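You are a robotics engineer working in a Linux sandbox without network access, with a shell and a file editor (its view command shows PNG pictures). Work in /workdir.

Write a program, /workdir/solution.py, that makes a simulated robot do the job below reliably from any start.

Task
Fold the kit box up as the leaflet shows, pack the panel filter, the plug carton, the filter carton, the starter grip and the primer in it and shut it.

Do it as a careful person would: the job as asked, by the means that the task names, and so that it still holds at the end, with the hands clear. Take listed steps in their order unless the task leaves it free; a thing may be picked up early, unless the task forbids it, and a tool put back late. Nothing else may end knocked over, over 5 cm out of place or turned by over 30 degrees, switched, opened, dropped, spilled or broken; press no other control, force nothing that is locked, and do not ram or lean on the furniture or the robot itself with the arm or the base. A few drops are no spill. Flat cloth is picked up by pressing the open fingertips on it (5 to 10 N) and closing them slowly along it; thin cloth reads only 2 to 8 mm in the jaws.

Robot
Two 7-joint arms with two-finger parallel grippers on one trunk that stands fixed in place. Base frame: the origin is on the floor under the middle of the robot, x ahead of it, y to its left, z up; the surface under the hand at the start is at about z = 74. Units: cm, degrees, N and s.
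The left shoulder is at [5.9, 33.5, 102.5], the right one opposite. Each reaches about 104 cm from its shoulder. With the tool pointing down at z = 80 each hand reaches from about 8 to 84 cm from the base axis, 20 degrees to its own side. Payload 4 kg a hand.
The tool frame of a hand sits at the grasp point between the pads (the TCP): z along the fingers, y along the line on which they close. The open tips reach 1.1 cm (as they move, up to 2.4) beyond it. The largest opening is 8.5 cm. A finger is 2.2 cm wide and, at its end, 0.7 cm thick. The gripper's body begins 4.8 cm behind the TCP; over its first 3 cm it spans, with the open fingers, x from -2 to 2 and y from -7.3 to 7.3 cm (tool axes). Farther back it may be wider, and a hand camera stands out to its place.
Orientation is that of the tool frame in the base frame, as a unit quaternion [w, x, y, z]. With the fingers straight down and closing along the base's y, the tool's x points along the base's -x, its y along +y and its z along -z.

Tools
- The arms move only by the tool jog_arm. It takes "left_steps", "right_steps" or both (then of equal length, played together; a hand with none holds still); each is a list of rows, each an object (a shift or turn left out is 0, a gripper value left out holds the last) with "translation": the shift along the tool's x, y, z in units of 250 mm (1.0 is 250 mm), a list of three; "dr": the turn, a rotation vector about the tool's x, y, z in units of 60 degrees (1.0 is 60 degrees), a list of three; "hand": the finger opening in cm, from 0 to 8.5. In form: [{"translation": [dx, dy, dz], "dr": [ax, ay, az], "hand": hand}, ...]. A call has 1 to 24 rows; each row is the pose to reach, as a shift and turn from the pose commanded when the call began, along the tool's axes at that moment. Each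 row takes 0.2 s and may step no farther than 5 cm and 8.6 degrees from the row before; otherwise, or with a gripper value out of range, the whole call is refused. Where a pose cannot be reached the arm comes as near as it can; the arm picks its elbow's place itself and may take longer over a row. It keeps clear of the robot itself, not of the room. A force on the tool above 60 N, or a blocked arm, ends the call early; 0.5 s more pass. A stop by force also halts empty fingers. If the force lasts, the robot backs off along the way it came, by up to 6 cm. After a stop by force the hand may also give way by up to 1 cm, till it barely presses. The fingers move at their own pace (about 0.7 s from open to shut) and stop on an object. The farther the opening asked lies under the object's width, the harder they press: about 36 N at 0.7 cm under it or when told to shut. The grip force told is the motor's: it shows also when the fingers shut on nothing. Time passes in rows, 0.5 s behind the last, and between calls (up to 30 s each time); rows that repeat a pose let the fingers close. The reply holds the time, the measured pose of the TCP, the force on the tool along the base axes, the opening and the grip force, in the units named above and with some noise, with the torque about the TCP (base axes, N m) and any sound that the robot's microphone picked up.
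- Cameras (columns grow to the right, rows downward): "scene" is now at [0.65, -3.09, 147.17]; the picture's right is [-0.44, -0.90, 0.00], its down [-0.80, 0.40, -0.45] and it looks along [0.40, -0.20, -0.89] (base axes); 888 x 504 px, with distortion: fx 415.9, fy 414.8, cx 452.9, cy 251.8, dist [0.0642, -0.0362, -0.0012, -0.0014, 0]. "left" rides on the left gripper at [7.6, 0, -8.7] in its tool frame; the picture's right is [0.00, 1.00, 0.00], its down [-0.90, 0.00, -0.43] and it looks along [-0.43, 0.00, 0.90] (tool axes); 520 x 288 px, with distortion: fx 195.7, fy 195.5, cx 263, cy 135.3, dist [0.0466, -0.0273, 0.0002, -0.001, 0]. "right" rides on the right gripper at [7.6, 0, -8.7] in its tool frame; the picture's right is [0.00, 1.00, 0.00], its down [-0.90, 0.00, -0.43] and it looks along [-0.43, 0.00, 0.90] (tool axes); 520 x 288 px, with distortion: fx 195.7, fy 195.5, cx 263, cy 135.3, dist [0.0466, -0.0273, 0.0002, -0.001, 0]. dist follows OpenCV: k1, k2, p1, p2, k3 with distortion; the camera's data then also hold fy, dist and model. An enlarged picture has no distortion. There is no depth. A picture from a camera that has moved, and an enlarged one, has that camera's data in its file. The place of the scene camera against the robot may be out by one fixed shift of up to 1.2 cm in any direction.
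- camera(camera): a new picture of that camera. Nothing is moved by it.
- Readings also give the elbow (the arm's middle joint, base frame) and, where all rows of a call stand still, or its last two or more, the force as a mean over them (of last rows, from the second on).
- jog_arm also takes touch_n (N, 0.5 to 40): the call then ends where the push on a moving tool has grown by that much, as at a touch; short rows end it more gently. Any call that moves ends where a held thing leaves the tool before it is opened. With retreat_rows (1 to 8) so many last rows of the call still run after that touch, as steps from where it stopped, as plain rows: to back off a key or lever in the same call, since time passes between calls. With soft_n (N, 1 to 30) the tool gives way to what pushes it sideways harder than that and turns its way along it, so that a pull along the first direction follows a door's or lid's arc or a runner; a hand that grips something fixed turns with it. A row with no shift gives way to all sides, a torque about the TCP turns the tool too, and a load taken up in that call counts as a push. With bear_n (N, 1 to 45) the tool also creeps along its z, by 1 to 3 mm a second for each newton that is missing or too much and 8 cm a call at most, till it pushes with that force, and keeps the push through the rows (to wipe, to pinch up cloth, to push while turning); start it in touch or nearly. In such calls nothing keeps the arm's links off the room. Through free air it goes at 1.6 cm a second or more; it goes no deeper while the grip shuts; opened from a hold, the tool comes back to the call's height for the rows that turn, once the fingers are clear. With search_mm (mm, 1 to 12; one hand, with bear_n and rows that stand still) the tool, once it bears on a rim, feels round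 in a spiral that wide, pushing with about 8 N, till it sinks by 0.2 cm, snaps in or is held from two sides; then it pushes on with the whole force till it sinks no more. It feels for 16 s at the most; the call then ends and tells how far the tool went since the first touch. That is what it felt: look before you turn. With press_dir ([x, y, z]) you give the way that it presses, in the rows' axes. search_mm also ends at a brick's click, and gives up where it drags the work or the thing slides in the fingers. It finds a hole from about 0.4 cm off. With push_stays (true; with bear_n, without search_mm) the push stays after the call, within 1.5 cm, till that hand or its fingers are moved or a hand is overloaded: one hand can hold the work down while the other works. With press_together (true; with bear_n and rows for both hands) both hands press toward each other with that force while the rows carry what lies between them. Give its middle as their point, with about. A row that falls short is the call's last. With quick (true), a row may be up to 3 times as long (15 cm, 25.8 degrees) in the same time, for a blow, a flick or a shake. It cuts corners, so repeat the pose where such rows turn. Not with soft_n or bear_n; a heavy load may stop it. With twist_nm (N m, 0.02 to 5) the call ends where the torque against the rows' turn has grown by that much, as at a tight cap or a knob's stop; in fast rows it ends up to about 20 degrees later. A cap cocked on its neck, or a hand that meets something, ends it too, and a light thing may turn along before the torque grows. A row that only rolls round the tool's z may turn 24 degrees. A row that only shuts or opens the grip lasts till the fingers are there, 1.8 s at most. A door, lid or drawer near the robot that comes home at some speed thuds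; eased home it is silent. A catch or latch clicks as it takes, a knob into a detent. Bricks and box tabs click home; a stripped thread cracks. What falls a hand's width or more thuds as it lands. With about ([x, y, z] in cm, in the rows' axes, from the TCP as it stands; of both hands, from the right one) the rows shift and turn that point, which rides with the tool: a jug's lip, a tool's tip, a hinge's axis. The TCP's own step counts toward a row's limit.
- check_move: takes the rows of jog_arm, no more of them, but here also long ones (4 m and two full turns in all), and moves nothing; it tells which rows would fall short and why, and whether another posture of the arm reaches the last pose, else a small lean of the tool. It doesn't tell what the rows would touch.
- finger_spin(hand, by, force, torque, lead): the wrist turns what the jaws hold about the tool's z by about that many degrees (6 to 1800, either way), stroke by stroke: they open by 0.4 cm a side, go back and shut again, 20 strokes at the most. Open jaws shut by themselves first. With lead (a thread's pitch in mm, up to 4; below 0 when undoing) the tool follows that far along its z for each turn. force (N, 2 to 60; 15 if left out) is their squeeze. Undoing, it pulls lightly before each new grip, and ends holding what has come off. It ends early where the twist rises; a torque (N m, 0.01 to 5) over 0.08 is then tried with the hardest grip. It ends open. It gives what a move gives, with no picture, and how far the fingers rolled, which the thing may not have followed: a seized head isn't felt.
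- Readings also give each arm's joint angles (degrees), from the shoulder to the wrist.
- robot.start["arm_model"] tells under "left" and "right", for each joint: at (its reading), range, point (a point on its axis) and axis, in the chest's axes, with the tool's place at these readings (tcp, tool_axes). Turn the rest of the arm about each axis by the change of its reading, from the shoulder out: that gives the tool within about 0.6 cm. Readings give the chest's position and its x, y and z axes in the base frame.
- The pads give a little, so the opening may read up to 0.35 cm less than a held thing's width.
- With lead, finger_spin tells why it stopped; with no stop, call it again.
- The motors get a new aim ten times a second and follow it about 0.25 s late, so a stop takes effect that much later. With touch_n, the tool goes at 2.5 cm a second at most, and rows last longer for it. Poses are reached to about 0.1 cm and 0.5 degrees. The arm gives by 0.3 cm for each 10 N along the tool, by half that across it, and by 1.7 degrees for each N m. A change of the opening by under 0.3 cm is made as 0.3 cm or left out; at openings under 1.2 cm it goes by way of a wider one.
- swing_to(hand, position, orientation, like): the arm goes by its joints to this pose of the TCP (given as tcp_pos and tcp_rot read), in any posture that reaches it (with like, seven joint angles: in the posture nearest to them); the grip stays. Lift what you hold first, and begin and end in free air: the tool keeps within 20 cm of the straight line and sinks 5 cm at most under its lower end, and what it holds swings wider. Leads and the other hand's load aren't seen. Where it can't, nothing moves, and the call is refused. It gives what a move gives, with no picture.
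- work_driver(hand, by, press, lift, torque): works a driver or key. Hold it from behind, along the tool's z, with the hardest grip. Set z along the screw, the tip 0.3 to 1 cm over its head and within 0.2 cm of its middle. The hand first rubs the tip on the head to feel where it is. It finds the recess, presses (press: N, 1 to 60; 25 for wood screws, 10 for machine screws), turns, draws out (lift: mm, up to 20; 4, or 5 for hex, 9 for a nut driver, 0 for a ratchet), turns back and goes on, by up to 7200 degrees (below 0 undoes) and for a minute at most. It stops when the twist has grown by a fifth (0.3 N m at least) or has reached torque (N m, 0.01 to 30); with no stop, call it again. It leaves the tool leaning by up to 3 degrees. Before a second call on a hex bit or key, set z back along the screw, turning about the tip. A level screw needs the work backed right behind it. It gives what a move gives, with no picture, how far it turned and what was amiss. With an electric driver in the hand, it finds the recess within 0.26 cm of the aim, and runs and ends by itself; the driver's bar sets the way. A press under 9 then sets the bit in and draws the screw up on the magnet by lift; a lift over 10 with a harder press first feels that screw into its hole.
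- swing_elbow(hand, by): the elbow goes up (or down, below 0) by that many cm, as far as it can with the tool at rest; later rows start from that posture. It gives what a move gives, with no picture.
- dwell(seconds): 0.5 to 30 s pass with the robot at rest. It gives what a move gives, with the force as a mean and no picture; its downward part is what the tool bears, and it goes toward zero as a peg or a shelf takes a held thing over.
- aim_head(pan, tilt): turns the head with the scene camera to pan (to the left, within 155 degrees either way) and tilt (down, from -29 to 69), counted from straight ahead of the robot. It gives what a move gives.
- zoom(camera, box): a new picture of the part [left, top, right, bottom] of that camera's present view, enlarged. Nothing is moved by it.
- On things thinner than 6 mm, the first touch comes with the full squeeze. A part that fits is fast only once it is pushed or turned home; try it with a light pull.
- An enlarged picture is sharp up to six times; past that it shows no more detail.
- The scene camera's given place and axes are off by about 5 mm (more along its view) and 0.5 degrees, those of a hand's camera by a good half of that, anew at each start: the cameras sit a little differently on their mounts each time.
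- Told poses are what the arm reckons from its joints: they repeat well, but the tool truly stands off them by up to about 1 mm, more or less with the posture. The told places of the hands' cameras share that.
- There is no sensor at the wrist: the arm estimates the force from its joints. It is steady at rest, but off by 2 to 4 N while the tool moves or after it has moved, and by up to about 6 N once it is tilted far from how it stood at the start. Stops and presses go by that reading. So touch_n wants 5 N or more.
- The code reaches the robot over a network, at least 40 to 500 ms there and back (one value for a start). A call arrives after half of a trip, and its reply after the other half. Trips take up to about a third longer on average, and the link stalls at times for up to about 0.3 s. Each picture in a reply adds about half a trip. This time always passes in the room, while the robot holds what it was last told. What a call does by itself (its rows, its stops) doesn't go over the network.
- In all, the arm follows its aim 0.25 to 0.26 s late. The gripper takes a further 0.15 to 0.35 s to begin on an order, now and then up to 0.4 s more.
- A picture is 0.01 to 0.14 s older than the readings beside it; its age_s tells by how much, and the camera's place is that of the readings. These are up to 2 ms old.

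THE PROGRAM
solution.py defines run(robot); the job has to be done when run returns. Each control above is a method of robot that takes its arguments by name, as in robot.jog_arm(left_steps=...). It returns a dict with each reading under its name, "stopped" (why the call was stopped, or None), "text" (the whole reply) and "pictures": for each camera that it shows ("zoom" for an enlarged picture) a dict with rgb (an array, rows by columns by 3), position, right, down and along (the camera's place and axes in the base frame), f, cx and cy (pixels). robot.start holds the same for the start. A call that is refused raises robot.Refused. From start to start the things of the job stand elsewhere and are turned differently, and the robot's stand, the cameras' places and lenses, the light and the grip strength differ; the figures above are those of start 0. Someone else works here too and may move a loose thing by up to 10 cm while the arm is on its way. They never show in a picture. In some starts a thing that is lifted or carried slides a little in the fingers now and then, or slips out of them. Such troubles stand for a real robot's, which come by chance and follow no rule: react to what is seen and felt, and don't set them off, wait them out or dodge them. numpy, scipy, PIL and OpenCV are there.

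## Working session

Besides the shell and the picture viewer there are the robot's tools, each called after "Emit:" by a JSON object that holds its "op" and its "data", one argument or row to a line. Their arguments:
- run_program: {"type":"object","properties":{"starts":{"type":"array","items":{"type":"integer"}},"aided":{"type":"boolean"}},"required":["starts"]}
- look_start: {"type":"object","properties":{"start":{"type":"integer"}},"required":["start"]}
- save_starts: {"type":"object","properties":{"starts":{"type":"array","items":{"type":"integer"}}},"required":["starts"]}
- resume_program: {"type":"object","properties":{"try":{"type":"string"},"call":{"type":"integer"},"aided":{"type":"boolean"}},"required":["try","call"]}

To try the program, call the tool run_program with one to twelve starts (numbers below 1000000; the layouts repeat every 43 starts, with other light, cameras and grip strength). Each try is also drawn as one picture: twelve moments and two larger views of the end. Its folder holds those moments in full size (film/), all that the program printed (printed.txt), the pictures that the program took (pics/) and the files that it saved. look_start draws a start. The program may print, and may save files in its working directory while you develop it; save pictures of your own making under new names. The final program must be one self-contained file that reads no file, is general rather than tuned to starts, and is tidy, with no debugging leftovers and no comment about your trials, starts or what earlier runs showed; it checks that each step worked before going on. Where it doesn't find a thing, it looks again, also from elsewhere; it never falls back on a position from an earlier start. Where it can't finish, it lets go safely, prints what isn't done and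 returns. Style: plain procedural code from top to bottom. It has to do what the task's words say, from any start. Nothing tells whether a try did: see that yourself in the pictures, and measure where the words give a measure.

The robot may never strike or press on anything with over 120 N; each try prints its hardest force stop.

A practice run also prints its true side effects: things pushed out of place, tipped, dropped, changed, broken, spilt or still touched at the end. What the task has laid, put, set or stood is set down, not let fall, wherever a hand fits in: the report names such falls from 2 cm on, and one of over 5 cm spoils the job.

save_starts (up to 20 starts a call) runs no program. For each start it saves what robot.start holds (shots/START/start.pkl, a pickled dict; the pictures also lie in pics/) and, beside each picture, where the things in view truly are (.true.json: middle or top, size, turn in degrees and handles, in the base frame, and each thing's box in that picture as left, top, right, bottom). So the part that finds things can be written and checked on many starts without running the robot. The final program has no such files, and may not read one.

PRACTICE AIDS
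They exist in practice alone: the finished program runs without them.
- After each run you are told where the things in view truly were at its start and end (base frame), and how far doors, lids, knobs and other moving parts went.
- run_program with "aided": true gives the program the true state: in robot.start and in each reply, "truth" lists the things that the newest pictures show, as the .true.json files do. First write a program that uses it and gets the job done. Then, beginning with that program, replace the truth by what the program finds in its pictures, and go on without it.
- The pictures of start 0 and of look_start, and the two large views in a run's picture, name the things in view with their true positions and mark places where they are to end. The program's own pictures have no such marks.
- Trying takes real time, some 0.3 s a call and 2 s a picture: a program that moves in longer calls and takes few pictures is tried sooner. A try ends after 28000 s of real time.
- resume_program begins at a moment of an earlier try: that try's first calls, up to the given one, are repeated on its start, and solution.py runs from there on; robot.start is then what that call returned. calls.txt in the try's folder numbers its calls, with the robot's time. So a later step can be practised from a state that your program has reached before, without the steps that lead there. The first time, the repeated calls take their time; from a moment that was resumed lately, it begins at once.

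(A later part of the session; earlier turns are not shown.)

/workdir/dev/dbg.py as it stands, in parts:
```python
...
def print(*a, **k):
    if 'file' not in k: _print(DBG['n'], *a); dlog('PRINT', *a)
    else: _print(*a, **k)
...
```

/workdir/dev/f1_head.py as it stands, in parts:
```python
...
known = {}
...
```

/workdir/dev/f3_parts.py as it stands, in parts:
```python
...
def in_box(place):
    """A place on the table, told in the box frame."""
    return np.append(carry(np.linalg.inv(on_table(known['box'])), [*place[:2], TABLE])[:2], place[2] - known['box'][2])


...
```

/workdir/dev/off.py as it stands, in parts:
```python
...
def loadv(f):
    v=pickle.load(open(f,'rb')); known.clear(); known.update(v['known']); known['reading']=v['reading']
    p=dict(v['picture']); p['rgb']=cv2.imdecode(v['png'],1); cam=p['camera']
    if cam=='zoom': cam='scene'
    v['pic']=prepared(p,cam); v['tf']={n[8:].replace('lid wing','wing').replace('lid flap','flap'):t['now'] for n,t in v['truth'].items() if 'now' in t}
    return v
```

Emit:
{"op": "run_program", "data": {
  "starts": [47,50],
  "aided": true
}}

```text
start 47: the program ran to its end; ended at 595 s after 267 calls; force stops 0; side effects: none; picture: runs/064_start47/film.png
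truly, at the start (base frame, cm): kit box middle [42.8, 16.9, 74.1], turned -103.0 degrees; panel filter middle [47.4, 37.4, 75.0], turned -94.0 degrees; kit box inside top [42.9, 16.9, 74.3], turned -103.0 degrees; plug carton middle [35.9, 37.9, 75.1], turned 20.0 degrees; filter carton middle [32.8, -19.3, 75.1], turned 25.0 degrees; starter grip middle [47.7, -16.7, 74.9], turned -161.0 degrees; primer middle [76.7, 19.6, 75.1], turned 24.0 degrees; kit box right back ear middle [49.3, 2.9, 74.1], turned to 0.0 degrees (shut 90.0, open 0.0); kit box right side middle [40.0, 5.1, 74.1], turned to 0.0 degrees (shut 90.0, open 0.0); kit box right lid wing middle [58.7, 1.8, 74.1], turned to 0.0 degrees (shut 90.0, open 0.0); kit box left side middle [45.6, 28.7, 74.1], turned to 0.0 degrees (shut 90.0, open 0.0); kit box right front ear middle [30.5, 7.4, 74.1], turned to -0.0 degrees (shut 90.0, open 0.0); kit box left front ear middle [36.1, 30.9, 74.1], turned to -0.0 degrees (shut 90.0, open 0.0); kit box back wall middle [52.1, 14.7, 74.1], turned to -0.0 degrees (shut 90.0, open 0.0); kit box left back ear middle [54.9, 26.5, 74.1], turned to 0.0 degrees (shut 90.0, open 0.0); kit box lid middle [61.0, 12.6, 74.1], turned to -0.0 degrees (shut 90.0, open 0.0)
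truly, at the end (base frame, cm): kit box middle [45.2, 10.0, 78.4], turned -84.0 degrees; panel filter middle [47.4, 37.4, 75.0], turned -94.0 degrees; kit box inside top [45.5, 10.0, 78.4], turned -84.0 degrees; plug carton middle [35.9, 37.9, 75.1], turned 20.0 degrees; filter carton middle [32.8, -19.3, 75.1], turned 25.0 degrees; starter grip middle [47.7, -16.7, 74.9], turned -161.0 degrees; primer middle [76.7, 19.6, 75.1], turned 24.0 degrees; kit box left side middle [45.7, 19.8, 80.4], turned to 88.5 degrees (shut 90.0, open 0.0); kit box right side middle [47.6, 0.4, 80.4], turned to 88.6 degrees (shut 90.0, open 0.0); kit box wall top middle [42.7, 9.7, 86.4], turned to 76.3 degrees (shut 90.0, open 0.0); kit box front wall middle [40.9, 9.5, 84.6], turned to 89.6 degrees (shut 90.0, open 0.0); kit box inner wall middle [41.6, 9.6, 84.3], turned to 102.7 degrees (shut 90.0, open 0.0); kit box left back ear middle [51.8, 17.6, 76.2], turned to 83.7 degrees (shut 90.0, open 0.0); kit box right back ear middle [53.1, 3.7, 76.2], turned to 83.8 degrees (shut 90.0, open 0.0); kit box left lid wing middle [61.9, 20.8, 76.0], turned to 90.8 degrees (shut 90.0, open 0.0); kit box right lid wing middle [63.7, 2.5, 76.0], turned to 90.9 degrees (shut 90.0, open 0.0)
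truly, parts that move: kit box right back ear turns from 90 (shut) to 0 (open) degrees: 0 at the start, -37.8 to 157.4 on the way, 83.8 at the end; kit box right side turns from 90 (shut) to 0 (open) degrees: 0 at the start, 0 to 149.8 on the way, 88.6 at the end; kit box right lid wing turns from 90 (shut) to 0 (open) degrees: 0 at the start, 0 to 171.3 on the way, 90.9 at the end; kit box left side turns from 90 (shut) to 0 (open) degrees: 0 at the start, 0 to 152.5 on the way, 88.5 at the end; kit box right front ear turns from 90 (shut) to 0 (open) degrees: -0 at the start, -37.9 to 157.7 on the way, 89.6 at the end; kit box left front ear turns from 90 (shut) to 0 (open) degrees: -0 at the start, -47.3 to 157.9 on the way, 89.8 at the end; kit box back wall turns from 90 (shut) to 0 (open) degrees: -0 at the start, -0 to 36.5 on the way, 36.1 at the end; kit box left back ear turns from 90 (shut) to 0 (open) degrees: 0 at the start, -47.3 to 154.9 on the way, 83.7 at the end
267 The kit box is folded, packed and shut.
267 end t=594

start 50: the program ran to its end; ended at 549 s after 280 calls; force stops 0; side effects: none; picture: runs/064_start50/film.png
truly, at the start (base frame, cm): kit box middle [47.8, 11.4, 74.1], turned -113.0 degrees; panel filter middle [62.1, 30.6, 75.0], turned -18.0 degrees; kit box inside top [47.9, 11.4, 74.3], turned -113.0 degrees; plug carton middle [27.4, 30.2, 75.1], turned -47.0 degrees; filter carton middle [49.0, -20.1, 75.1], turned 110.0 degrees; starter grip middle [35.3, -14.4, 74.9], turned 111.0 degrees; primer middle [51.1, 30.3, 75.1], turned 153.0 degrees; kit box right side middle [43.0, 0.3, 74.1], turned to 0.0 degrees (shut 90.0, open 0.0); kit box right back ear middle [51.8, -3.4, 74.1], turned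 to 0.0 degrees (shut 90.0, open 0.0); kit box right front ear middle [34.1, 4.1, 74.1], turned to -0.0 degrees (shut 90.0, open 0.0); kit box right lid wing middle [61.0, -6.2, 74.1], turned to 0.0 degrees (shut 90.0, open 0.0); kit box back wall middle [56.6, 7.7, 74.1], turned to -0.0 degrees (shut 90.0, open 0.0); kit box left front ear middle [43.6, 26.4, 74.1], turned to -0.0 degrees (shut 90.0, open 0.0); kit box lid middle [65.0, 4.1, 74.1], turned to 0.0 degrees (shut 90.0, open 0.0); kit box front wall middle [38.9, 15.2, 74.1], turned to -0.0 degrees (shut 90.0, open 0.0); kit box left side middle [52.5, 22.6, 74.1], turned to 0.0 degrees (shut 90.0, open 0.0)
truly, at the end (base frame, cm): kit box middle [42.9, 11.6, 78.3], turned -99.0 degrees; panel filter middle [62.1, 30.6, 75.0], turned -18.0 degrees; kit box inside top [43.1, 11.5, 78.3], turned -99.0 degrees; plug carton middle [27.4, 30.2, 75.1], turned -47.0 degrees; filter carton middle [49.0, -20.1, 75.1], turned 110.0 degrees; starter grip middle [35.3, -14.4, 74.9], turned 111.0 degrees; primer middle [51.1, 30.3, 75.1], turned 153.0 degrees; kit box right side middle [42.8, 1.7, 80.3], turned to 88.6 degrees (shut 90.0, open 0.0); kit box left side middle [45.7, 20.9, 80.3], turned to 88.6 degrees (shut 90.0, open 0.0); kit box wall top middle [40.2, 12.0, 86.3], turned to 77.5 degrees (shut 90.0, open 0.0); kit box front wall middle [38.5, 12.2, 84.5], turned to 89.6 degrees (shut 90.0, open 0.0); kit box inner wall middle [39.2, 12.1, 84.2], turned to 101.5 degrees (shut 90.0, open 0.0); kit box left back ear middle [51.1, 17.3, 76.2], turned to 83.6 degrees (shut 90.0, open 0.0); kit box right back ear middle [49.0, 3.5, 76.2], turned to 83.6 degrees (shut 90.0, open 0.0); kit box left lid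 wing middle [61.7, 17.9, 76.0], turned to 90.1 degrees (shut 90.0, open 0.0); kit box right lid wing middle [58.9, -0.3, 76.0], turned to 89.5 degrees (shut 90.0, open 0.0)
truly, parts that move: kit box right side turns from 90 (shut) to 0 (open) degrees: 0 at the start, 0 to 150.6 on the way, 88.6 at the end; kit box right back ear turns from 90 (shut) to 0 (open) degrees: 0 at the start, -40.7 to 157.3 on the way, 83.6 at the end; kit box right front ear turns from 90 (shut) to 0 (open) degrees: -0 at the start, -40.8 to 155.9 on the way, 89.8 at the end; kit box right lid wing turns from 90 (shut) to 0 (open) degrees: 0 at the start, 0 to 169.4 on the way, 89.5 at the end; kit box back wall turns from 90 (shut) to 0 (open) degrees: -0 at the start, -0 to 36.1 on the way, 35.5 at the end; kit box left front ear turns from 90 (shut) to 0 (open) degrees: -0 at the start, -35.4 to 158.3 on the way, 89.8 at the end; kit box lid turns from 90 (shut) to 0 (open) degrees: 0 at the start, 0 to 0.6 on the way, 0 at the end; kit box front wall turns from 90 (shut) to 0 (open) degrees: -0 at the start, -0 to 91.8 on the way, 89.6 at the end
280 The kit box is folded, packed and shut.
280 end t=549
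```

```bash
cd /workdir && ./sm 064; for s in 47 50; do grep -E "bend|ANG|STEP" runs/064_start$s/log.txt | cut -c1-150 | sed 's/\.0\b//g' | grep -v "ear" | head -80; done | head -120
```

```text
## 064_start47
18 PLACE [42.8, 16.8, -103.3] -> [42.8, 16.8, -103.3] [] edge 23.25
44 PLACE [42.7, 16.8, -103.2] -> [52, 8, -100] [] edge 23.25
57 PLACE [52, 7.9, -99.9] -> [52, 7.9, -99.9] [] edge 23.25
83 PLACE [51.9, 8, -99.7] -> [51.9, 8, -99.7] [] edge 23.25
134 PLACE [51.7, 7.9, -99.7] -> [51.7, 7.9, -99.7] [] edge 23.25
169   TXT stopped in row 15 (left hand): the held thing left the tool
187 PLACE [52.5, 7.8, -101.3] -> [44, 10, -85] [] edge 23.25
201 PLACE [44, 9.9, -85.2] -> [44, 9.9, -85.2] [] edge 23.25
267 PRINT The kit box is folded, packed and shut.
267 PRINT end t=594
## 064_start50
18 PLACE [47.8, 11.4, -113.2] -> [47.8, 11.4, -113.2] [] edge 23.25
44 PLACE [47.8, 11.4, -113.1] -> [52, 12, -100] [] edge 23.25
57 PLACE [51.9, 11.9, -100.5] -> [51.9, 11.9, -100.5] [] edge 23.25
83 PLACE [51.7, 11.9, -100.4] -> [51.7, 11.9, -100.4] [] edge 23.25
134 PLACE [51.4, 11.9, -100.3] -> [52, 12, -100] [] edge 23.25
147 PLACE [51.9, 12, -100.5] -> [51.9, 12, -100.5] [] edge 23.25
201 PLACE [52.7, 11.8, -102] -> [42, 12, -100] [] edge 23.25
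214 PLACE [42, 12, -99.9] -> [42, 12, -99.9] [] edge 23.25
280 PRINT The kit box is folded, packed and shut.
280 PRINT end t=549
0 === STEP 0 find the blank and the parts t=0
15 === STEP 1 fold the sides up t=43
27    . bend/travel l[-15.8, -0.1, 6.9] F[-0, -0, 2] w0/16 r[2.5, 0.2, 0.9] F[4, -3, 24] w0/13
28    . fold_up/bend l[-15.7, -0, 3.1] F[-0, 1, 2] w0/15 r[2.5, 0.1, 0.9] F[4, -3, 24] w0/12
29    . bend/lower l[-15.7, 0, 1] F[-1, -0, 2] w0/16 r[2.5, 0.1, 0.9] F[4, -3, 25] w0/12
30    . fold_up/bend l[-15.7, 0, 1] F[-1, -0, 2] w0/16 r[2.5, 0.1, 0.9] F[4, -2, 24] w0/13
31    . fold_up/bend l[-15.8, -0, 0] F[-1, -2, 7] w0/16 r[2.5, 0.1, 0.9] F[4, -3, 24] w0/12
32    . fold_up/bend l[-13.8, 0.1, 3.2] F[-11, -0, 7] w0/16 r[2.6, 0.2, 0.8] F[6, -3, 25] w0/12
33    . fold_up/bend l[-12.3, 0.1, 4.4] F[-8, -0, 11] w0/16 r[2.6, 0.2, 0.8] F[6, -3, 25] w0/12
34    . fold_up/bend l[-16, 0, 1.1] F[1, -0, 2] w0/16 r[2.6, 0.2, 0.8] F[6, -3, 25] w0/12
35    . fold_up/bend l[-7.2, -0, 2.4] F[-7, -1, 16] w0/16 r[2.6, 0.2, 0.8] F[5, -3, 24] w0/12
36    . fold_up/bend l[-6.8, 0, 1.9] F[-5, -4, 20] w0/16 r[2.6, 0.2, 0.8] F[5, -3, 25] w0/12
37    . fold_up/bend l[-11.8, 0, 7] F[-1, 0, -0] w0/16 r[2.6, 0.2, 0.8] F[5, -3, 25] w0/12
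40 ANG left side 82 true 82.1 scene:[82] left:[82]
66    . bend/travel l[-2.4, -0, 0.9] F[-1, 4, 28] w0/12 r[15.8, 0.1, 7] F[1, -0, 2] w0/13
67    . fold_up/bend l[-2.4, -0, 0.9] F[-1, 3, 28] w0/12 r[15.7, 0, 3.1] F[1, 1, 1] w0/13
68    . bend/lower l[-2.4, -0, 0.9] F[-1, 4, 28] w0/12 r[15.7, 0.1, 0.9] F[1, -2, -0] w0/13
69    . fold_up/bend l[-2.4, -0, 0.9] F[-1, 4, 28] w0/12 r[15.7, 0.1, 0.9] F[1, -1, 0] w0/14
70    . fold_up/bend l[-2.4, -0, 0.9] F[-1, 4, 28] w0/12 r[15.8, -0, 0] F[1, -1, 3] w0/14
71    . fold_up/bend l[-2.5, -0, 0.9] F[-1, 3, 28] w0/12 r[13.9, 0, 3] F[13, -1, 4] w0/13
72    . fold_up/bend l[-2.5, -0, 0.9] F[-1, 3, 27] w0/12 r[12.3, 0.1, 4.3] F[9, -3, 10] w0/13
73    . fold_up/bend l[-2.5, -0, 0.9] F[-1, 3, 28] w0/12 r[16, -0.1, 1.1] F[-1, -2, 0] w0/13
74    . fold_up/bend l[-2.5, -0, 0.8] F[-2, 3, 28] w0/12 r[7.2, 0, 2.4] F[9, -3, 13] w0/13
75    . fold_up/bend l[-2.5, -0, 0.8] F[-2, 4, 28] w0/12 r[6.9, 0, 1.9] F[10, -5, 15] w0/13
76    . fold_up/bend l[-2.5, -0, 0.8] F[-2, 3, 28] w0/12 r[11.8, -0, 7] F[-0, -0, 1] w0/13
79 ANG right side 82 true 81 scene:[82] right:[80]
129 === STEP 3 roll the front wall in t=281
143    . bend/travel l[-0, -19, 6.8] F[1, 1, 2] w0/17 r[2.5, 2.9, 0.8] F[1, 3, 22] w0/12
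144    . fold_up/bend l[-0, -18.6, 3.1] F[0, -1, 1] w0/17 r[2.5, 2.9, 0.8] F[1, 3, 22] w0/12
145    . bend/lower l[0, -18.6, 1] F[-1, 0, 2] w0/18 r[2.5, 2.9, 0.8] F[1, 3, 22] w0/12
146    . fold_up/bend l[0, -18.6, 1] F[-1, 0, 2] w0/17 r[2.5, 2.9, 0.8] F[1, 3, 22] w0/12
147    . fold_up/bend l[-0, -18.7, -0] F[-1, 0, 8] w0/18 r[2.5, 2.9, 0.8] F[1, 3, 22] w0/12
148    . fold_up/bend l[-0.2, -17.1, 2.7] F[-1, -14, 5] w0/17 r[2.6, 3, 0.8] F[-1, 5, 22] w0/12
149    . fold_up/bend l[-0.1, -15.5, 4.1] F[-1, -12, 13] w0/18 r[2.6, 3, 0.8] F[-1, 5, 22] w0/12
150    . fold_up/bend l[-0, -19, 1] F[-0, -1, 3] w0/18 r[2.6, 3, 0.8] F[-0, 5, 23] w0/12
151    . fold_up/bend l[0.1, -10.1, 1.9] F[1, -2, 4] w0/18 r[2.7, 3.4, 0.8] F[0, 5, 22] w0/12
152    . fold_up/bend l[0.1, -10, 1.6] F[-0, -2, 4] w0/18 r[2.7, 3.4, 0.8] F[0, 5, 22] w0/12
153    . fold_up/bend l[-0.1, -14.9, 7] F[0, 1, 2] w0/18 r[2.7, 3.4, 0.8] F[1, 4, 22] w0/12
156 ANG inner wall 82 true None scene:[66] left:[86]
165 ANG front wall 26 true 25.3 scene:[26]
183 === STEP 4 fold the back wall t=406
216 ANG back wall 36 true 36.5 scene:[36]
216 === STEP 5 fold the wings and the flap t=482
218    . bend/travel l[-2.6, 20.1, 0.9] F[1, 6, 25] w0/12 r[14.5, 19.9, 7] F[-0, -2, 0] w0/18
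219    . fold_up/bend l[-2.6, 20.1, 0.9] F[1, 6, 25] w0/12 r[14.5, 20, 3.1] F[1, -1, 0] w0/18
220    . bend/lower l[-2.6, 20.1, 0.9] F[1, 6, 25] w0/12 r[14.5, 20, 1] F[2, -3, 2] w0/18
221    . fold_up/bend l[-2.6, 20.1, 0.9] F[1, 6, 25] w0/12 r[14.5, 20, 1] F[1, -3, 2] w0/18
222    . fold_up/bend l[-2.6, 20.1, 0.9] F[1, 6, 25] w0/12 r[14.5, 20.1, 0] F[1, -0, 3] w0/18
223    . fold_up/bend l[-2.6, 20.1, 0.9] F[1, 6, 25] w0/12 r[12.8, 20.1, 2.5] F[12, -4, 3] w0/18
224    . fold_up/bend l[-2.6, 20.1, 0.9] F[1, 6, 24] w0/12 r[11.5, 20.1, 3.6] F[9, -6, 10] w0/18
225    . fold_up/bend l[-2.6, 20.1, 0.9] F[1, 6, 24] w0/12 r[14.8, 20, 0.7] F[0, -0, 2] w0/18
226    . fold_up/bend l[-2.6, 20.1, 0.9] F[1, 6, 24] w0/13 r[7, 20, 1.6] F[4, -3, 5] w0/18
227    . fold_up/bend l[-2.6, 20.1, 0.9] F[1, 6, 25] w0/12 r[6.7, 20, 0.7] F[2, -1, 4] w0/18
228    . fold_up/bend l[-2.6, 20.1, 0.9] F[1, 6, 25] w0/12 r[11.4, 20, 7] F[1, -1, -1] w0/18
231 ANG right wing 92 true 90.9 scene:[92] right:[90]
241    . bend/travel l[-14.7, 20, 7] F[2, 0, 2] w0/18 r[2.4, 20, 0.8] F[4, -4, 26] w0/13
242    . fold_up/bend l[-14.5, 20, 3] F[0, 0, 1] w0/18 r[2.4, 20, 0.8] F[4, -5, 27] w0/12
243    . bend/lower l[-14.4, 20, 0.9] F[1, 1, 2] w0/18 r[2.4, 20, 0.8] F[4, -4, 26] w0/12
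244    . fold_up/bend l[-14.4, 20, 1] F[1, 1, 2] w0/18 r[2.4, 20, 0.8] F[4, -4, 26] w0/12
245    . fold_up/bend l[-14.6, 20, 0] F[-0, -0, 5] w0/18 r[2.4, 20, 0.8] F[4, -4, 26] w0/12
246    . fold_up/bend l[-12.9, 20.1, 2.6] F[-12, -2, 6] w0/18 r[2.4, 20, 0.8] F[4, -4, 26] w0/12
247    . fold_up/bend l[-11.6, 20.1, 3.7] F[-8, -0, 9] w0/18 r[2.4, 20, 0.8] F[4, -4, 26] w0/12
248    . fold_up/bend l[-14.8, 20, 0.7] F[0, 0, 1] w0/17 r[2.4, 20, 0.8] F[4, -4, 26] w0/13
249    . fold_up/bend l[-7.2, 20, 1.7] F[-2, -1, 5] w0/18 r[2.4, 20.1, 0.8] F[3, -4, 26] w0/12
250    . fold_up/bend l[-6.8, 20, 0.7] F[-1, 1, 4] w0/18 r[2.4, 20.1, 0.8] F[3, -4, 26] w0/12
251    . fold_up/bend l[-11.4, 20, 7] F[0, 1, 1] w0/18 r[2.4, 20.1, 0.8] F[4, -4, 26] w0/12
254 ANG left wing 90 true 90.8 scene:[90] left:[90]
256    . bend/travel l[-1.5, 30.7, 7.1] F[-0, -1, 2] w0/18 r[2.4, 20.1, 0.8] F[3, -4, 26] w0/12
257    . fold_up/bend l[-1.5, 30.7, 3] F[1, 0, 1] w0/18 r[2.4, 20.1, 0.8] F[3, -4, 26] w0/12
258    . bend/lower l[-1.5, 30.7, 1] F[1, -0, 1] w0/18 r[2.4, 20.1, 0.8] F[3, -4, 26] w0/12
259    . fold_up/bend l[-1.4, 30.7, 1] F[1, -0, 1] w0/18 r[2.4, 20.1, 0.8] F[3, -4, 26] w0/12
260    . fold_up/bend l[-1.5, 30.7, 0] F[1, 1, 5] w0/17 r[2.4, 20.1, 0.8] F[3, -4, 26] w0/12
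261    . fold_up/bend l[-1.7, 28.5, 2.9] F[-1, 9, 6] w0/18 r[2.4, 20, 0.8] F[4, -6, 25] w0/12
262    . fold_up/bend l[-1.7, 25.5, 4.2] F[-1, 4, 9] w0/18 r[2.4, 20, 0.8] F[4, -5, 25] w0/12
263    . fold_up/bend l[-1.6, 28.7, 7] F[1, -0, 0] w0/18 r[2.4, 20, 0.8] F[4, -5, 25] w0/12
266 ANG flap 38 true 46.6 scene:[38] left:[38]
0 === STEP 0 find the blank and the parts t=0
15 === STEP 1 fold the sides up t=40
27    . bend/travel l[-15.7, 0.1, 7.1] F[1, 1, -2] w0/31 r[2.5, 0, 0.8] F[4, -0, 25] w0/29
28    . fold_up/bend l[-15.7, -0, 3] F[0, 2, -1] w0/31 r[2.5, 0, 0.8] F[4, -1, 25] w0/28
29    . bend/lower l[-15.8, -0.1, 1] F[0, 0, -0] w0/32 r[2.5, 0, 0.8] F[4, -0, 25] w0/29
30    . fold_up/bend l[-15.8, -0.1, 0.9] F[0, -0, -0] w0/31 r[2.5, 0, 0.8] F[4, -0, 25] w0/29
31    . fold_up/bend l[-15.8, -0, 0] F[2, -1, 2] w0/31 r[2.5, 0, 0.8] F[4, -0, 25] w0/29
32    . fold_up/bend l[-13.8, 0.1, 3.2] F[-8, -0, 2] w0/31 r[2.5, 0, 0.8] F[5, -0, 25] w0/29
33    . fold_up/bend l[-12.4, 0, 4.4] F[-7, -1, 6] w0/31 r[2.5, 0, 0.8] F[4, -0, 25] w0/29
34    . fold_up/bend l[-16, -0, 1.2] F[1, 1, -0] w0/32 r[2.5, 0, 0.8] F[4, -0, 25] w0/29
35    . fold_up/bend l[-7.2, 0, 2.5] F[-4, -2, 11] w0/32 r[2.5, 0, 0.8] F[4, -0, 25] w0/28
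36    . fold_up/bend l[-6.9, 0, 2] F[-5, -4, 16] w0/32 r[2.5, 0, 0.8] F[4, -0, 25] w0/29
37    . fold_up/bend l[-11.8, -0.1, 7.1] F[-0, -0, -1] w0/31 r[2.5, 0, 0.8] F[5, -0, 25] w0/29
40 ANG left side 80 true 79.5 scene:[80] left:[80]
66    . bend/travel l[-2.5, 0, 0.9] F[-3, 0, 22] w0/29 r[15.6, -0.1, 7.2] F[0, -1, -0] w0/31
67    . fold_up/bend l[-2.5, 0, 0.9] F[-3, 0, 22] w0/29 r[15.7, -0, 3] F[0, -1, 2] w0/31
68    . bend/lower l[-2.5, 0, 0.9] F[-3, 0, 22] w0/29 r[15.8, -0.1, 0.9] F[-0, -1, 0] w0/31
69    . fold_up/bend l[-2.5, 0, 0.9] F[-3, 0, 22] w0/28 r[15.8, -0.1, 1] F[-0, -1, 0] w0/31
70    . fold_up/bend l[-2.5, 0, 0.9] F[-3, 0, 22] w0/29 r[15.7, 0.1, -0] F[1, -2, 4] w0/31
71    . fold_up/bend l[-2.5, 0, 0.9] F[-3, 0, 22] w0/29 r[13.9, 0.1, 3] F[12, -2, 5] w0/31
72    . fold_up/bend l[-2.5, 0, 0.9] F[-3, 0, 22] w0/29 r[12.2, 0.2, 4.4] F[9, -2, 8] w0/32
73    . fold_up/bend l[-2.5, 0, 0.9] F[-3, -0, 22] w0/29 r[16, 0, 1.1] F[1, -1, 0] w0/31
74    . fold_up/bend l[-2.5, 0, 0.9] F[-3, 0, 22] w0/29 r[7.2, 0.1, 2.3] F[9, -4, 13] w0/31
75    . fold_up/bend l[-2.5, 0, 0.9] F[-3, 0, 22] w0/29 r[6.9, 0.1, 1.9] F[9, -4, 16] w0/31
76    . fold_up/bend l[-2.5, 0, 0.9] F[-3, -0, 22] w0/29 r[11.8, 0, 7] F[-0, -1, -1] w0/31
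79 ANG right side 80 true 80.2 scene:[80] right:[80]
129 === STEP 3 roll the front wall in t=252
156    . bend/travel l[0, -18.5, 7.1] F[2, 1, -1] w0/31 r[2.5, 3, 0.8] F[2, 2, 24] w0/29
157    . fold_up/bend l[0, -18.7, 3] F[1, -1, -2] w0/31 r[2.5, 3, 0.8] F[2, 2, 25] w0/28
158    . bend/lower l[0, -18.7, 0.9] F[0, 1, 0] w0/31 r[2.5, 3, 0.8] F[2, 2, 24] w0/29
159    . fold_up/bend l[0, -18.6, 1] F[0, 1, 0] w0/31 r[2.5, 3, 0.8] F[2, 2, 24] w0/29
160    . fold_up/bend l[-0, -18.7, 0] F[0, 0, 4] w0/31 r[2.5, 3, 0.8] F[1, 2, 24] w0/29
161    . fold_up/bend l[-0.2, -17, 2.7] F[0, -14, 3] w0/32 r[2.5, 3.2, 0.8] F[1, 4, 24] w0/29
162    . fold_up/bend l[-0.2, -15.6, 4] F[-2, -14, 10] w0/31 r[2.5, 3.2, 0.8] F[0, 4, 24] w0/29
163    . fold_up/bend l[-0, -18.9, 1] F[1, 1, -1] w0/31 r[2.5, 3.2, 0.8] F[1, 4, 24] w0/29
164    . fold_up/bend l[-0, -10.1, 1.9] F[1, -1, 4] w0/31 r[2.6, 3.5, 0.8] F[0, 7, 24] w0/28
165    . fold_up/bend l[-0, -9.9, 1.5] F[0, -1, 4] w0/31 r[2.6, 3.5, 0.8] F[0, 7, 24] w0/29
166    . fold_up/bend l[-0, -14.9, 7] F[1, -1, -2] w0/31 r[2.6, 3.5, 0.8] F[0, 7, 24] w0/29
169 ANG inner wall 80 true None scene:[66] left:[80]
178 ANG front wall 26 true 24.7 scene:[26]
197 === STEP 4 fold the back wall t=385
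229 ANG back wall 36 true 36.1 scene:[36]
229 === STEP 5 fold the wings and the flap t=448
231    . bend/travel l[-2.6, 20, 0.9] F[1, 5, 23] w0/29 r[14.5, 20, 7] F[0, -1, 0] w0/31
```

```bash
cd /workdir && ./lg 062_start57 262 420 | cut -c1-200 | head -150; ls runs/062_start57/film
```

```text
262 LOC [44.2, -2.1, -100.1] err[0.2, 0, 0.1] yaw-0.1 | rw=90
262 PLACE [44.2, -2.1, -100.1] -> [44.2, -2.1, -100.1] [] edge 28.25
262 === STEP 7 pack the plug carton t=518
262 GRASP plug carton ('left', [56.1, 31, 77.1], 153, [0, 0, -1], 2.2, 4)
263    . pick/travel l[-34.6, 6, 10.1] F[-0, -1, -0] w8.51/0
264 PART plug carton left err 0.26 -0.2 tilt 0
264 GRASP plug carton ('left', [55.7, 31.1, 77.1], 153, [0, 0, -1], 2.2, 4)
265    . pick/travel l[-34.7, 5.5, 8.9] F[1, -1, -0] w4/0
266    . pack/pick l[-34.8, 5.5, 3.3] F[-1, -0, -1] w4/0
267    . pick/lower l[-34.7, 5.5, 0.8] F[-0, 0, 0] w4/0
268    . pick/grip l[-34.7, 5.5, 0.6] F[0, 0, 0] w2.21/6
269    . pack/pick l[-34.7, 5.5, 3.5] F[0, -1, -3] w2.21/6
270 HELD plug carton True [0.3, 0, -0.1] 0
271 LOC [44.1, -2.1, -100.1] err[0.1, 0, 0.1] yaw-0.1 | ls=88 lw=90 lbe=84 bw=35 iw=105 wt=74 fw=90 f=46
272   TXT stopped in row 8 (left hand): the held thing left the tool; the commanded pose is now the measured one
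272    . put/carry_to l[-26.3, 5, 3.5] F[-2, -0, -0] w1.91/0
272 PRINT Trouble on the way to pack the plug carton: the plug carton slipped out of the hand.
273    . let_go/grip l[-26.3, 5, 3.6] F[-1, 0, -0] w3.91/0
274    . stow/park l[-53.6, -12.8, 18.8] F[1, 0, -0] w3.91/0
275    . stow/park r[50.7, 5.8, 18.6] F[-1, 1, 3] w0/17
275 === STEP 7 pack the plug carton t=539
276    . stow/park l[-53.7, -12.7, 18.7] F[-1, -1, -1] w3.91/0 r[50.7, 5.9, 18.6] F[-1, 0, 3] w0/17
277 PART plug carton scene err 0.30 0.1 tilt 0
277 GRASP plug carton ('left', [54.8, 25.7, 77.1], 140, [0, 0, -1], 2.2, 4)
278    . pick/travel l[-29.2, 5.6, 10.1] F[-1, -0, -2] w8.51/0
279 PART panel filter left err 0.74 6.9 tilt 0
279 GRASP plug carton ('left', [54.4, 25.8, 77.1], 140, [0, 0, -1], 2.2, 4)
280    . pick/travel l[-29.3, 5.2, 8.9] F[-1, -0, -1] w4.05/0
281    . pack/pick l[-29.1, 5.3, 3.4] F[1, -1, -1] w4.05/0
282    . pick/lower l[-29.2, 5.2, 0.8] F[1, -2, -2] w4.05/0
283    . pick/grip l[-29.2, 5.2, 0.7] F[1, -2, -2] w2.21/6
284    . pack/pick l[-29.2, 5.2, 3.6] F[-1, 1, -2] w2.21/6
285 HELD plug carton True [0.2, 0.1, 0] 0
286 LOC [44.1, -2.1, -100.1] err[0.1, 0, 0.1] yaw-0.1 | ls=88 lbe=84 lw=90 bw=35 wt=74 iw=105 fw=90 f=46
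287    . put/carry_to l[-4, 3.5, 6.9] F[-0, -1, -1] w2.21/6
288    . pack/put l[-3.9, 3.5, 4.1] F[-0, -2, 0] w2.21/6
289    . pack/put l[-3.9, 3.5, 1] F[-0, -2, -1] w2.21/5
290    . put/grip l[-4, 3.5, 1] F[0, -0, -0] w2.97/0
291    . pack/put l[-4, 3.5, 13.5] F[-0, 0, -1] w8.51/0
293    . pack/park l[-24, -6, 17.1] F[-1, 1, -1] w8.51/0
293 PACKED plug carton True [-3.9, 3.5, 179.8]
293 === STEP 8 pack the starter grip t=567
293 GRASP starter grip ('right', [51.9, -31, 77], 186, [0, 0, -1], 3.2, 5)
294    . pick/travel r[27.1, 12.7, 9.8] F[-0, 2, 1] w8.51/0
295 PART starter grip right err 0.50 -0.6 tilt 0
295 GRASP starter grip ('right', [52.4, -31.4, 77], 188, [0, 0, -1], 3.2, 5)
296    . pick/travel r[27.5, 13.1, 8.9] F[-2, -0, 1] w4.99/0
297    . pack/pick r[27.3, 13.3, 3.5] F[-4, 1, 3] w4.99/0
298    . pick/lower r[27.4, 13.3, 0.9] F[-1, 1, 2] w4.99/0
299    . pick/grip r[27.4, 13.3, 0.7] F[-1, 0, 2] w3.2/3
300    . pick/grip r[27.4, 13.3, 0.7] F[-1, 1, 2] w3.2/20
301    . pack/pick r[27.4, 13.3, 3.6] F[-1, 1, 1] w3.2/20
302 HELD starter grip True [-0.6, 0, -0] 0
303 LOC [44.2, -2.1, -100.1] err[0.2, 0, 0.1] yaw-0.1 | rw=90 rbe=84 ls=88 rs=88 lbe=84 wt=74 lw=90
304   TXT stopped in row 19 (right hand): the held thing left the tool; the commanded pose is now the measured one
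304    . put/carry_to r[4.2, 3.3, 6.7] F[1, 2, 2] w2.65/0
304 PRINT Trouble on the way to pack the starter grip: the starter grip slipped out of the hand.
305    . let_go/grip r[4.2, 3.2, 6.9] F[1, 2, 2] w4.65/0
306    . stow/park l[-53.7, -12.8, 20] F[0, -1, -2] w8.51/0
307    . stow/park r[50.7, 5.9, 18.9] F[-1, 1, 3] w4.65/0
307 === STEP 8 pack the starter grip t=596
308    . stow/park l[-53.7, -12.8, 19.9] F[0, 0, 0] w8.51/0 r[50.7, 5.9, 18.9] F[-1, 1, 3] w4.65/0
309 PART starter grip scene err 1.04 8 tilt 0
309 GRASP starter grip None
309 GRASP filter carton ('right', [34.6, -16.9, 76.5], 97, [0, 0, -1], 6.2, 8)
310    . pick/travel r[16.3, -6.9, 9.4] F[0, 2, 2] w8.51/0
311 PART starter grip right err 1.12 7.1 tilt 0
311 GRASP filter carton ('right', [34.3, -17, 76.5], 98, [0, 0, -1], 6.2, 8)
312    . pick/travel r[16.5, -7, 9.3] F[-1, 2, 3] w8.05/0
313    . set_aside/pick r[16.4, -7.2, 3.9] F[-1, 1, 2] w8.05/0
314    . pick/lower r[16.4, -7.1, 1.3] F[-1, 0, 3] w8.05/0
315    . pick/grip r[16.4, -7.1, 0.8] F[-1, 0, 4] w6.16/4
316    . pick/grip r[16.4, -7.1, 0.8] F[-1, 0, 4] w6.07/12
317    . set_aside/pick r[16.4, -7.1, 3.6] F[-1, 1, 0] w6.07/12
318 HELD filter carton True [-0, 0, 0] 0
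319    . put/carry_to r[22.6, -2, 3.6] F[-3, -0, 2] w6.07/13
320    . set_aside/put r[22.6, -2, 3.7] F[-3, 0, 1] w6.07/12
321   TXT stopped in row 9 (right hand): the force on the tool changed by as much as was asked; the commanded pose now lies on the row's line, as far along as the tool got
321    . set_aside/put r[22.6, -2, 0.8] F[-1, -0, 4] w6.07/12
322    . put/grip r[22.6, -2, 1] F[-1, -1, 4] w6.83/0
323    . set_aside/put r[22.6, -2, 12.4] F[-3, 2, 1] w8.51/0
325    . stow/park r[50.7, 5.8, 19.9] F[-3, 2, 2] w8.51/0
325 GRASP starter grip None
325 GRASP starter grip None
325 PRINT Trouble on the way to pack the starter grip: there is no room for the fingers round the starter grip.
326    . stow/park l[-53.7, -12.8, 19.9] F[-1, -1, -2] w8.51/0
327    . stow/park r[50.7, 5.9, 20.1] F[-2, 1, 2] w8.51/0
327 === STEP 8 pack the starter grip t=628
327 GRASP starter grip None
327 GRASP starter grip None
327 PRINT Trouble on the way to pack the starter grip: there is no room for the fingers round the starter grip.
328    . stow/park l[-53.7, -12.7, 20.1] F[-2, -0, -1] w8.51/0
329    . stow/park r[50.7, 5.8, 20] F[-2, 3, 1] w8.51/0
329 === STEP 8 pack the starter grip t=631
329 GRASP starter grip None
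329 GRASP starter grip None
329 PRINT Trouble on the way to pack the starter grip: there is no room for the fingers round the starter grip.
330    . stow/park l[-53.6, -12.8, 20] F[1, -1, -0] w8.51/0
331    . stow/park r[50.7, 5.8, 20] F[-2, 3, 1] w8.51/0
331 PRINT stopped by harness
331 PRINT end t=634
00_0s.png
01_34s.png
02_62s.png
03_84s.png
04_123s.png
05_177s.png
06_240s.png
07_331s.png
08_440s.png
09_496s.png
10_569s.png
11_634s.png
```

```bash
cd /workdir && ls runs/062_start57/pics | tail -12; ls runs/062_start57/*.pkl | tail -8; cat tmp/t10.py; cat dev/off.py
```

```text
343_right.json
343_right.png
344_zoom.json
344_zoom.png
350_scene.json
350_scene.png
352_right.json
352_right.png
359_right.json
359_right.png
365_right.json
365_right.png
runs/062_start57/v279_76_parts.pkl
runs/062_start57/v286_77_fit.pkl
runs/062_start57/v292_78_parts.pkl
runs/062_start57/v295_79_parts.pkl
runs/062_start57/v303_80_fit.pkl
runs/062_start57/v309_81_parts.pkl
runs/062_start57/v311_82_parts.pkl
runs/062_start57/v324_83_parts.pkl
exec(open('/workdir/dev/off.py').read())
name=sys.argv[1]; ims=[]
for f in sys.argv[2:]:
    v=loadv(f); p=v['pic']; im=p['rgb'][...,::-1].copy()
    length,width,height=PARTS[name]
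    for c in outlines(p,name):
        spots=ray_hits(p,c,TABLE+height/2)[:,:2]; area=cv2.contourArea(cv2.convexHull(spots.astype(np.float32))); x,y=spots.mean(0)
        if 0.3<area/(length*width)<3.5:
            r=fit_part(p,name,c,floor_under([x,y,0])); print(f[-20:],r[0].round(1),round(r[1],2),round(area/(length*width),2)); cv2.polylines(im,[c],True,(0,0,255),1)
    print('true',v['truth'].get(name,{}).get('centre'))
    ims.append(cv2.resize(im,None,fx=900/im.shape[1],fy=900/im.shape[1]))
cv2.imwrite('/workdir/tmp/o.png',np.hstack([i[:498] for i in ims]))
# offline helpers: load saved pictures as the program would see them
import json,glob,pickle,sys,time
for _f in sorted(glob.glob('/workdir/dev/f[0-9]_*.py')): exec(open(_f).read())
def loadpic(f):
    p=json.load(open(f[:-4]+'.json')); p['rgb']=cv2.imread(f)[...,::-1].copy(); return p
def overlay(pic,place,folds,marks=None,out=None,k=1):
    im=pic['rgb'][...,::-1].copy(); im[pic['hidden']]=im[pic['hidden']]//2+np.array([60,0,0],np.uint8)
    im=cv2.resize(im,None,fx=k,fy=k,interpolation=cv2.INTER_CUBIC)
    fr=panel_frames(place,folds)
    for n,p in PANELS.items():
        P=at_height(np.array(p[3]),CARD); P=np.vstack([np.linspace(a,b,8) for a,b in zip(P,np.roll(P,-1,0))])
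        cv2.polylines(im,[np.round(((project(pic,carry(fr[n],P))+.5)*k-.5)*8).astype(np.int32)],True,(0,0,255),1,cv2.LINE_AA,3)
    if marks is not None:
        for q in marks[2]: cv2.circle(im,tuple(int(v) for v in (q+.5)*k),1,(0,255,0),-1)
    if out: cv2.imwrite(out,im)
    return im
def reach(w): return 2.4-5.715*(1-np.sqrt(1-((w/2-0.5)/5.715)**2))
def fresh(): known.clear(); known.update(mounts={c:np.zeros(6) for c in ('scene','left','right')},greys={})
def measured(h):
    q=known['reading'][h+'_tcp_rot']; return frame(known['reading'][h+'_tcp_pos'],Rotation.from_quat([*q[1:],q[0]]).as_matrix())
def fake(p,cam):
    known['reading']=r={h+k:v for h,s in SIDE.items() for k,v in (('_elbow',[10,-60*s,130]),('_grip_width',8.5),('_tcp_pos',[35,-53*s,100]),('_tcp_rot',[0,0,1,0]))}
    if cam!='scene':
        A=np.array([p['right'],p['down'],p['along']]).T; C=np.array([[0,1,0],[-.903,0,-.43],[-.43,0,.903]]).T; R=A@C.T
        q=Rotation.from_matrix(R).as_quat(); r[cam+'_tcp_pos']=np.array(p['position'])-R@[7.6,0,-8.7]; r[cam+'_tcp_rot']=[q[3],*q[:3]]
    return prepared(p,cam)
def loadv(f):
    v=pickle.load(open(f,'rb')); known.clear(); known.update(v['known']); known['reading']=v['reading']
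    p=dict(v['picture']); p['rgb']=cv2.imdecode(v['png'],1); cam=p['camera']
    if cam=='zoom': cam='scene'
    v['pic']=prepared(p,cam); v['tf']={n[8:].replace('lid wing','wing').replace('lid flap','flap'):t['now'] for n,t in v['truth'].items() if 'now' in t}
    return v
```

```bash
cd /workdir && python3 - <<'E'
exec(open('/workdir/dev/off.py').read())
v=loadv('runs/062_start57/v311_82_parts.pkl')
print(v['truth'].get('starter grip')); print(known['box'], in_box(known['parts']['starter grip']))
t=v['truth']['starter grip']; print(in_box([*t['centre'][:2],t['yaw']]))
a=cv2.imread('runs/062_start57/pics/350_scene.png'); b=cv2.imread('runs/062_start57/pics/352_right.png')
b=cv2.resize(b,None,fx=504/288,fy=504/288)
cv2.imwrite('tmp/o.png',np.hstack([a,b]))
E
```

```text
{'name': 'starter grip', 'centre': [37.5, -13.8, 74.9], 'size': [6.8, 3.2, 1.8], 'yaw': 10.0, 'tilt': 0, 'foot_top_z': [74.0, 75.8]}
[  44.15204719   -2.06687749 -100.08057078] [ 11.75303668  -4.89946523 298.0702733 ]
[ 12.71632039  -4.49567474 110.08057078]
```

View /workdir/tmp/o.png

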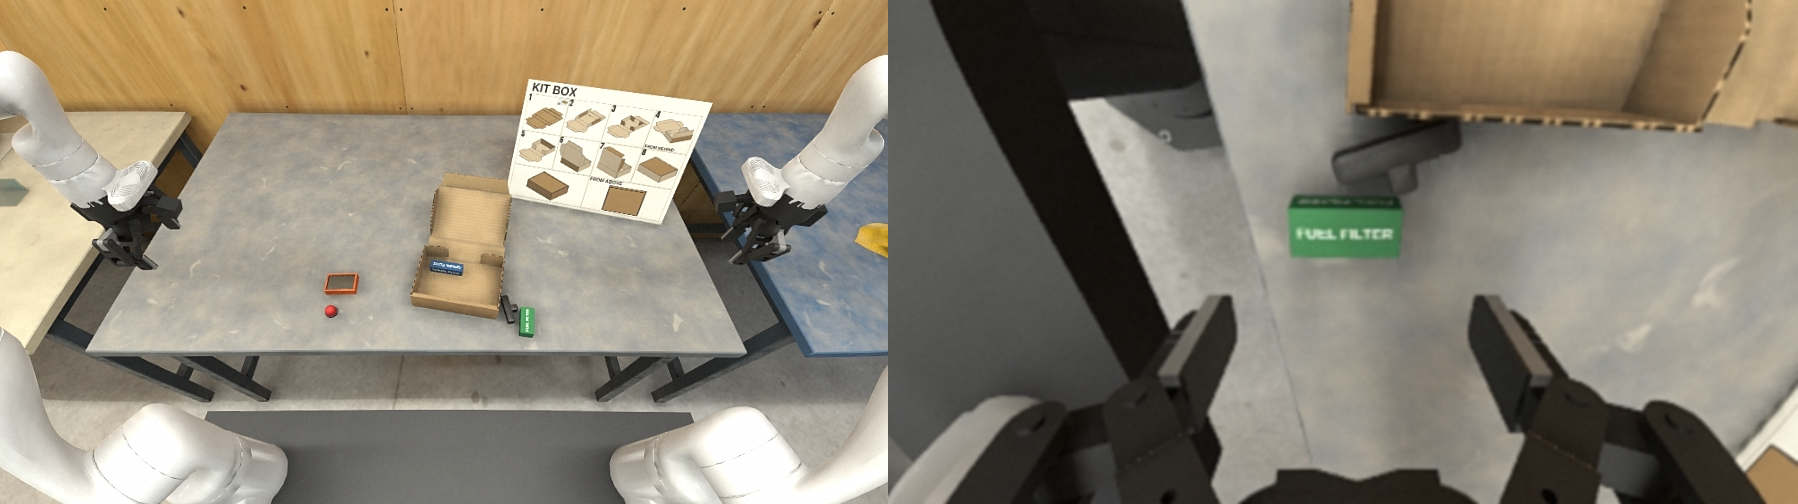

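```bash
cd /workdir && python3 tmp/t10.py 'starter grip' runs/062_start57/v309_81_parts.pkl runs/062_start57/v311_82_parts.pkl
```

```text
57/v309_81_parts.pkl [ 39.7 -12.9 183.5] 0.32 2.47
57/v309_81_parts.pkl [ 54.6 -99.2 154.3] 0.33 3.23
57/v309_81_parts.pkl [ 84.2  86.4 183. ] 0.37 0.5
57/v309_81_parts.pkl [ 87.  -81.6 186.6] 0.69 1.51
57/v309_81_parts.pkl [ 90.8  81.1 217.8] 0.39 2.83
57/v309_81_parts.pkl [104.8 -93.1 192.5] 0.64 1.0
57/v309_81_parts.pkl [ 108.6 -102.6  162.3] 0.5 0.6
57/v309_81_parts.pkl [110.  -17.3  80.8] 0.36 1.4
57/v309_81_parts.pkl [109.6   8.4 270.6] 0.39 1.2
57/v309_81_parts.pkl [109.3  42.4 -88.4] 0.17 2.79
57/v309_81_parts.pkl [110.7  63.6  94.3] 0.35 0.84
57/v309_81_parts.pkl [ 39.5 -12.7 186.9] 0.36 1.9
57/v309_81_parts.pkl [ 84.2  86.3 182.5] 0.31 0.43
57/v309_81_parts.pkl [ 92.5 -17.8 166.2] 0.45 0.66
57/v309_81_parts.pkl [ 90.8  81.1 217.5] 0.4 2.81
57/v309_81_parts.pkl [ 96.7 -86.2 340.3] 0.36 0.5
57/v309_81_parts.pkl [ 108.5 -102.6  158.7] 0.5 0.61
57/v309_81_parts.pkl [108.3 -88.  155. ] 0.51 1.49
57/v309_81_parts.pkl [ 37.4 -12.6 198.4] 0.67 1.22
57/v309_81_parts.pkl [ 90.9  81.2 218.1] 0.41 2.78
57/v309_81_parts.pkl [ 110.  -117.2  258.5] 0.41 1.95
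57/v309_81_parts.pkl [ 15.   30.  271.3] 0.38 1.3
57/v309_81_parts.pkl [ 23.2 -30.9 318.7] 0.51 0.46
57/v309_81_parts.pkl [ 26.4 -49.7 113.1] 0.62 0.58
57/v309_81_parts.pkl [ 26.5 -35.9 122.5] 0.42 0.32
57/v309_81_parts.pkl [ 37.3 -12.7 200. ] 0.74 1.1
57/v309_81_parts.pkl [ 90.9  81.2 218.1] 0.42 2.77
57/v309_81_parts.pkl [ 22.5  50.3 246.4] 0.41 0.33
57/v309_81_parts.pkl [26.4 -6.4 90.3] 0.25 3.31
57/v309_81_parts.pkl [ 37.3 -12.8 198. ] 0.76 1.02
57/v309_81_parts.pkl [ 90.9  81.2 218.1] 0.42 2.77
57/v309_81_parts.pkl [ 25.6  -9.5 270. ] 0.4 1.25
57/v309_81_parts.pkl [ 37.7 -13.5 369. ] 0.64 0.81
57/v309_81_parts.pkl [ 91.   81.3 215.9] 0.41 2.74
57/v309_81_parts.pkl [ 39.7 -12.9 183.5] 0.34 2.47
57/v309_81_parts.pkl [ 54.6 -99.2 154.3] 0.33 3.23
57/v309_81_parts.pkl [ 70.  -61.4 164.9] 0.37 0.41
57/v309_81_parts.pkl [ 87.  -81.6 186.6] 0.69 1.51
57/v309_81_parts.pkl [104.8 -93.1 192.5] 0.64 1.0
57/v309_81_parts.pkl [ 108.6 -102.6  162.3] 0.5 0.6
57/v309_81_parts.pkl [110.  -17.3  80.8] 0.36 1.4
57/v309_81_parts.pkl [109.6   8.4 270.6] 0.39 1.2
57/v309_81_parts.pkl [110.7  63.6  94.3] 0.35 0.84
57/v309_81_parts.pkl [ 39.7 -12.9 183.5] 0.34 2.47
57/v309_81_parts.pkl [ 54.6 -99.2 154.3] 0.33 3.23
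57/v309_81_parts.pkl [ 70.  -61.4 164.9] 0.37 0.41
57/v309_81_parts.pkl [ 87.  -81.6 186.6] 0.69 1.51
57/v309_81_parts.pkl [104.8 -93.1 192.5] 0.64 1.0
57/v309_81_parts.pkl [ 108.6 -102.6  162.3] 0.5 0.6
57/v309_81_parts.pkl [110.  -17.3  80.8] 0.36 1.4
57/v309_81_parts.pkl [109.6   8.4 270.6] 0.39 1.2
57/v309_81_parts.pkl [109.3  42.4 -88.4] 0.17 2.79
57/v309_81_parts.pkl [110.7  63.6  94.3] 0.35 0.84
57/v309_81_parts.pkl [ 39.7 -12.9 183.5] 0.33 2.47
57/v309_81_parts.pkl [ 54.6 -99.2 154.3] 0.33 3.23
57/v309_81_parts.pkl [ 87.  -81.6 186.6] 0.69 1.51
57/v309_81_parts.pkl [104.8 -93.1 192.5] 0.64 1.0
57/v309_81_parts.pkl [ 108.6 -102.6  162.3] 0.5 0.6
57/v309_81_parts.pkl [110.  -17.3  80.8] 0.36 1.4
57/v309_81_parts.pkl [109.6   8.4 270.6] 0.39 1.2
57/v309_81_parts.pkl [109.3  42.4 -88.4] 0.17 2.79
57/v309_81_parts.pkl [110.7  63.6  94.3] 0.35 0.84
true [37.5, -13.8, 74.9]
57/v311_82_parts.pkl [ 39.7 -14.5 362.6] 0.35 2.9
57/v311_82_parts.pkl [ 38.9 -14.1   4.6] 0.5 1.93
57/v311_82_parts.pkl [ 38.1 -12.8 191.3] 0.58 1.4
57/v311_82_parts.pkl [ 37.9 -12.7 197.1] 0.64 1.14
57/v311_82_parts.pkl [ 20.  -15.2  74.5] 0.59 0.65
57/v311_82_parts.pkl [ 20.  -15.2  74.5] 0.59 0.65
57/v311_82_parts.pkl [ 20.  -15.2  74.5] 0.59 0.65
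true [37.5, -13.8, 74.9]
```

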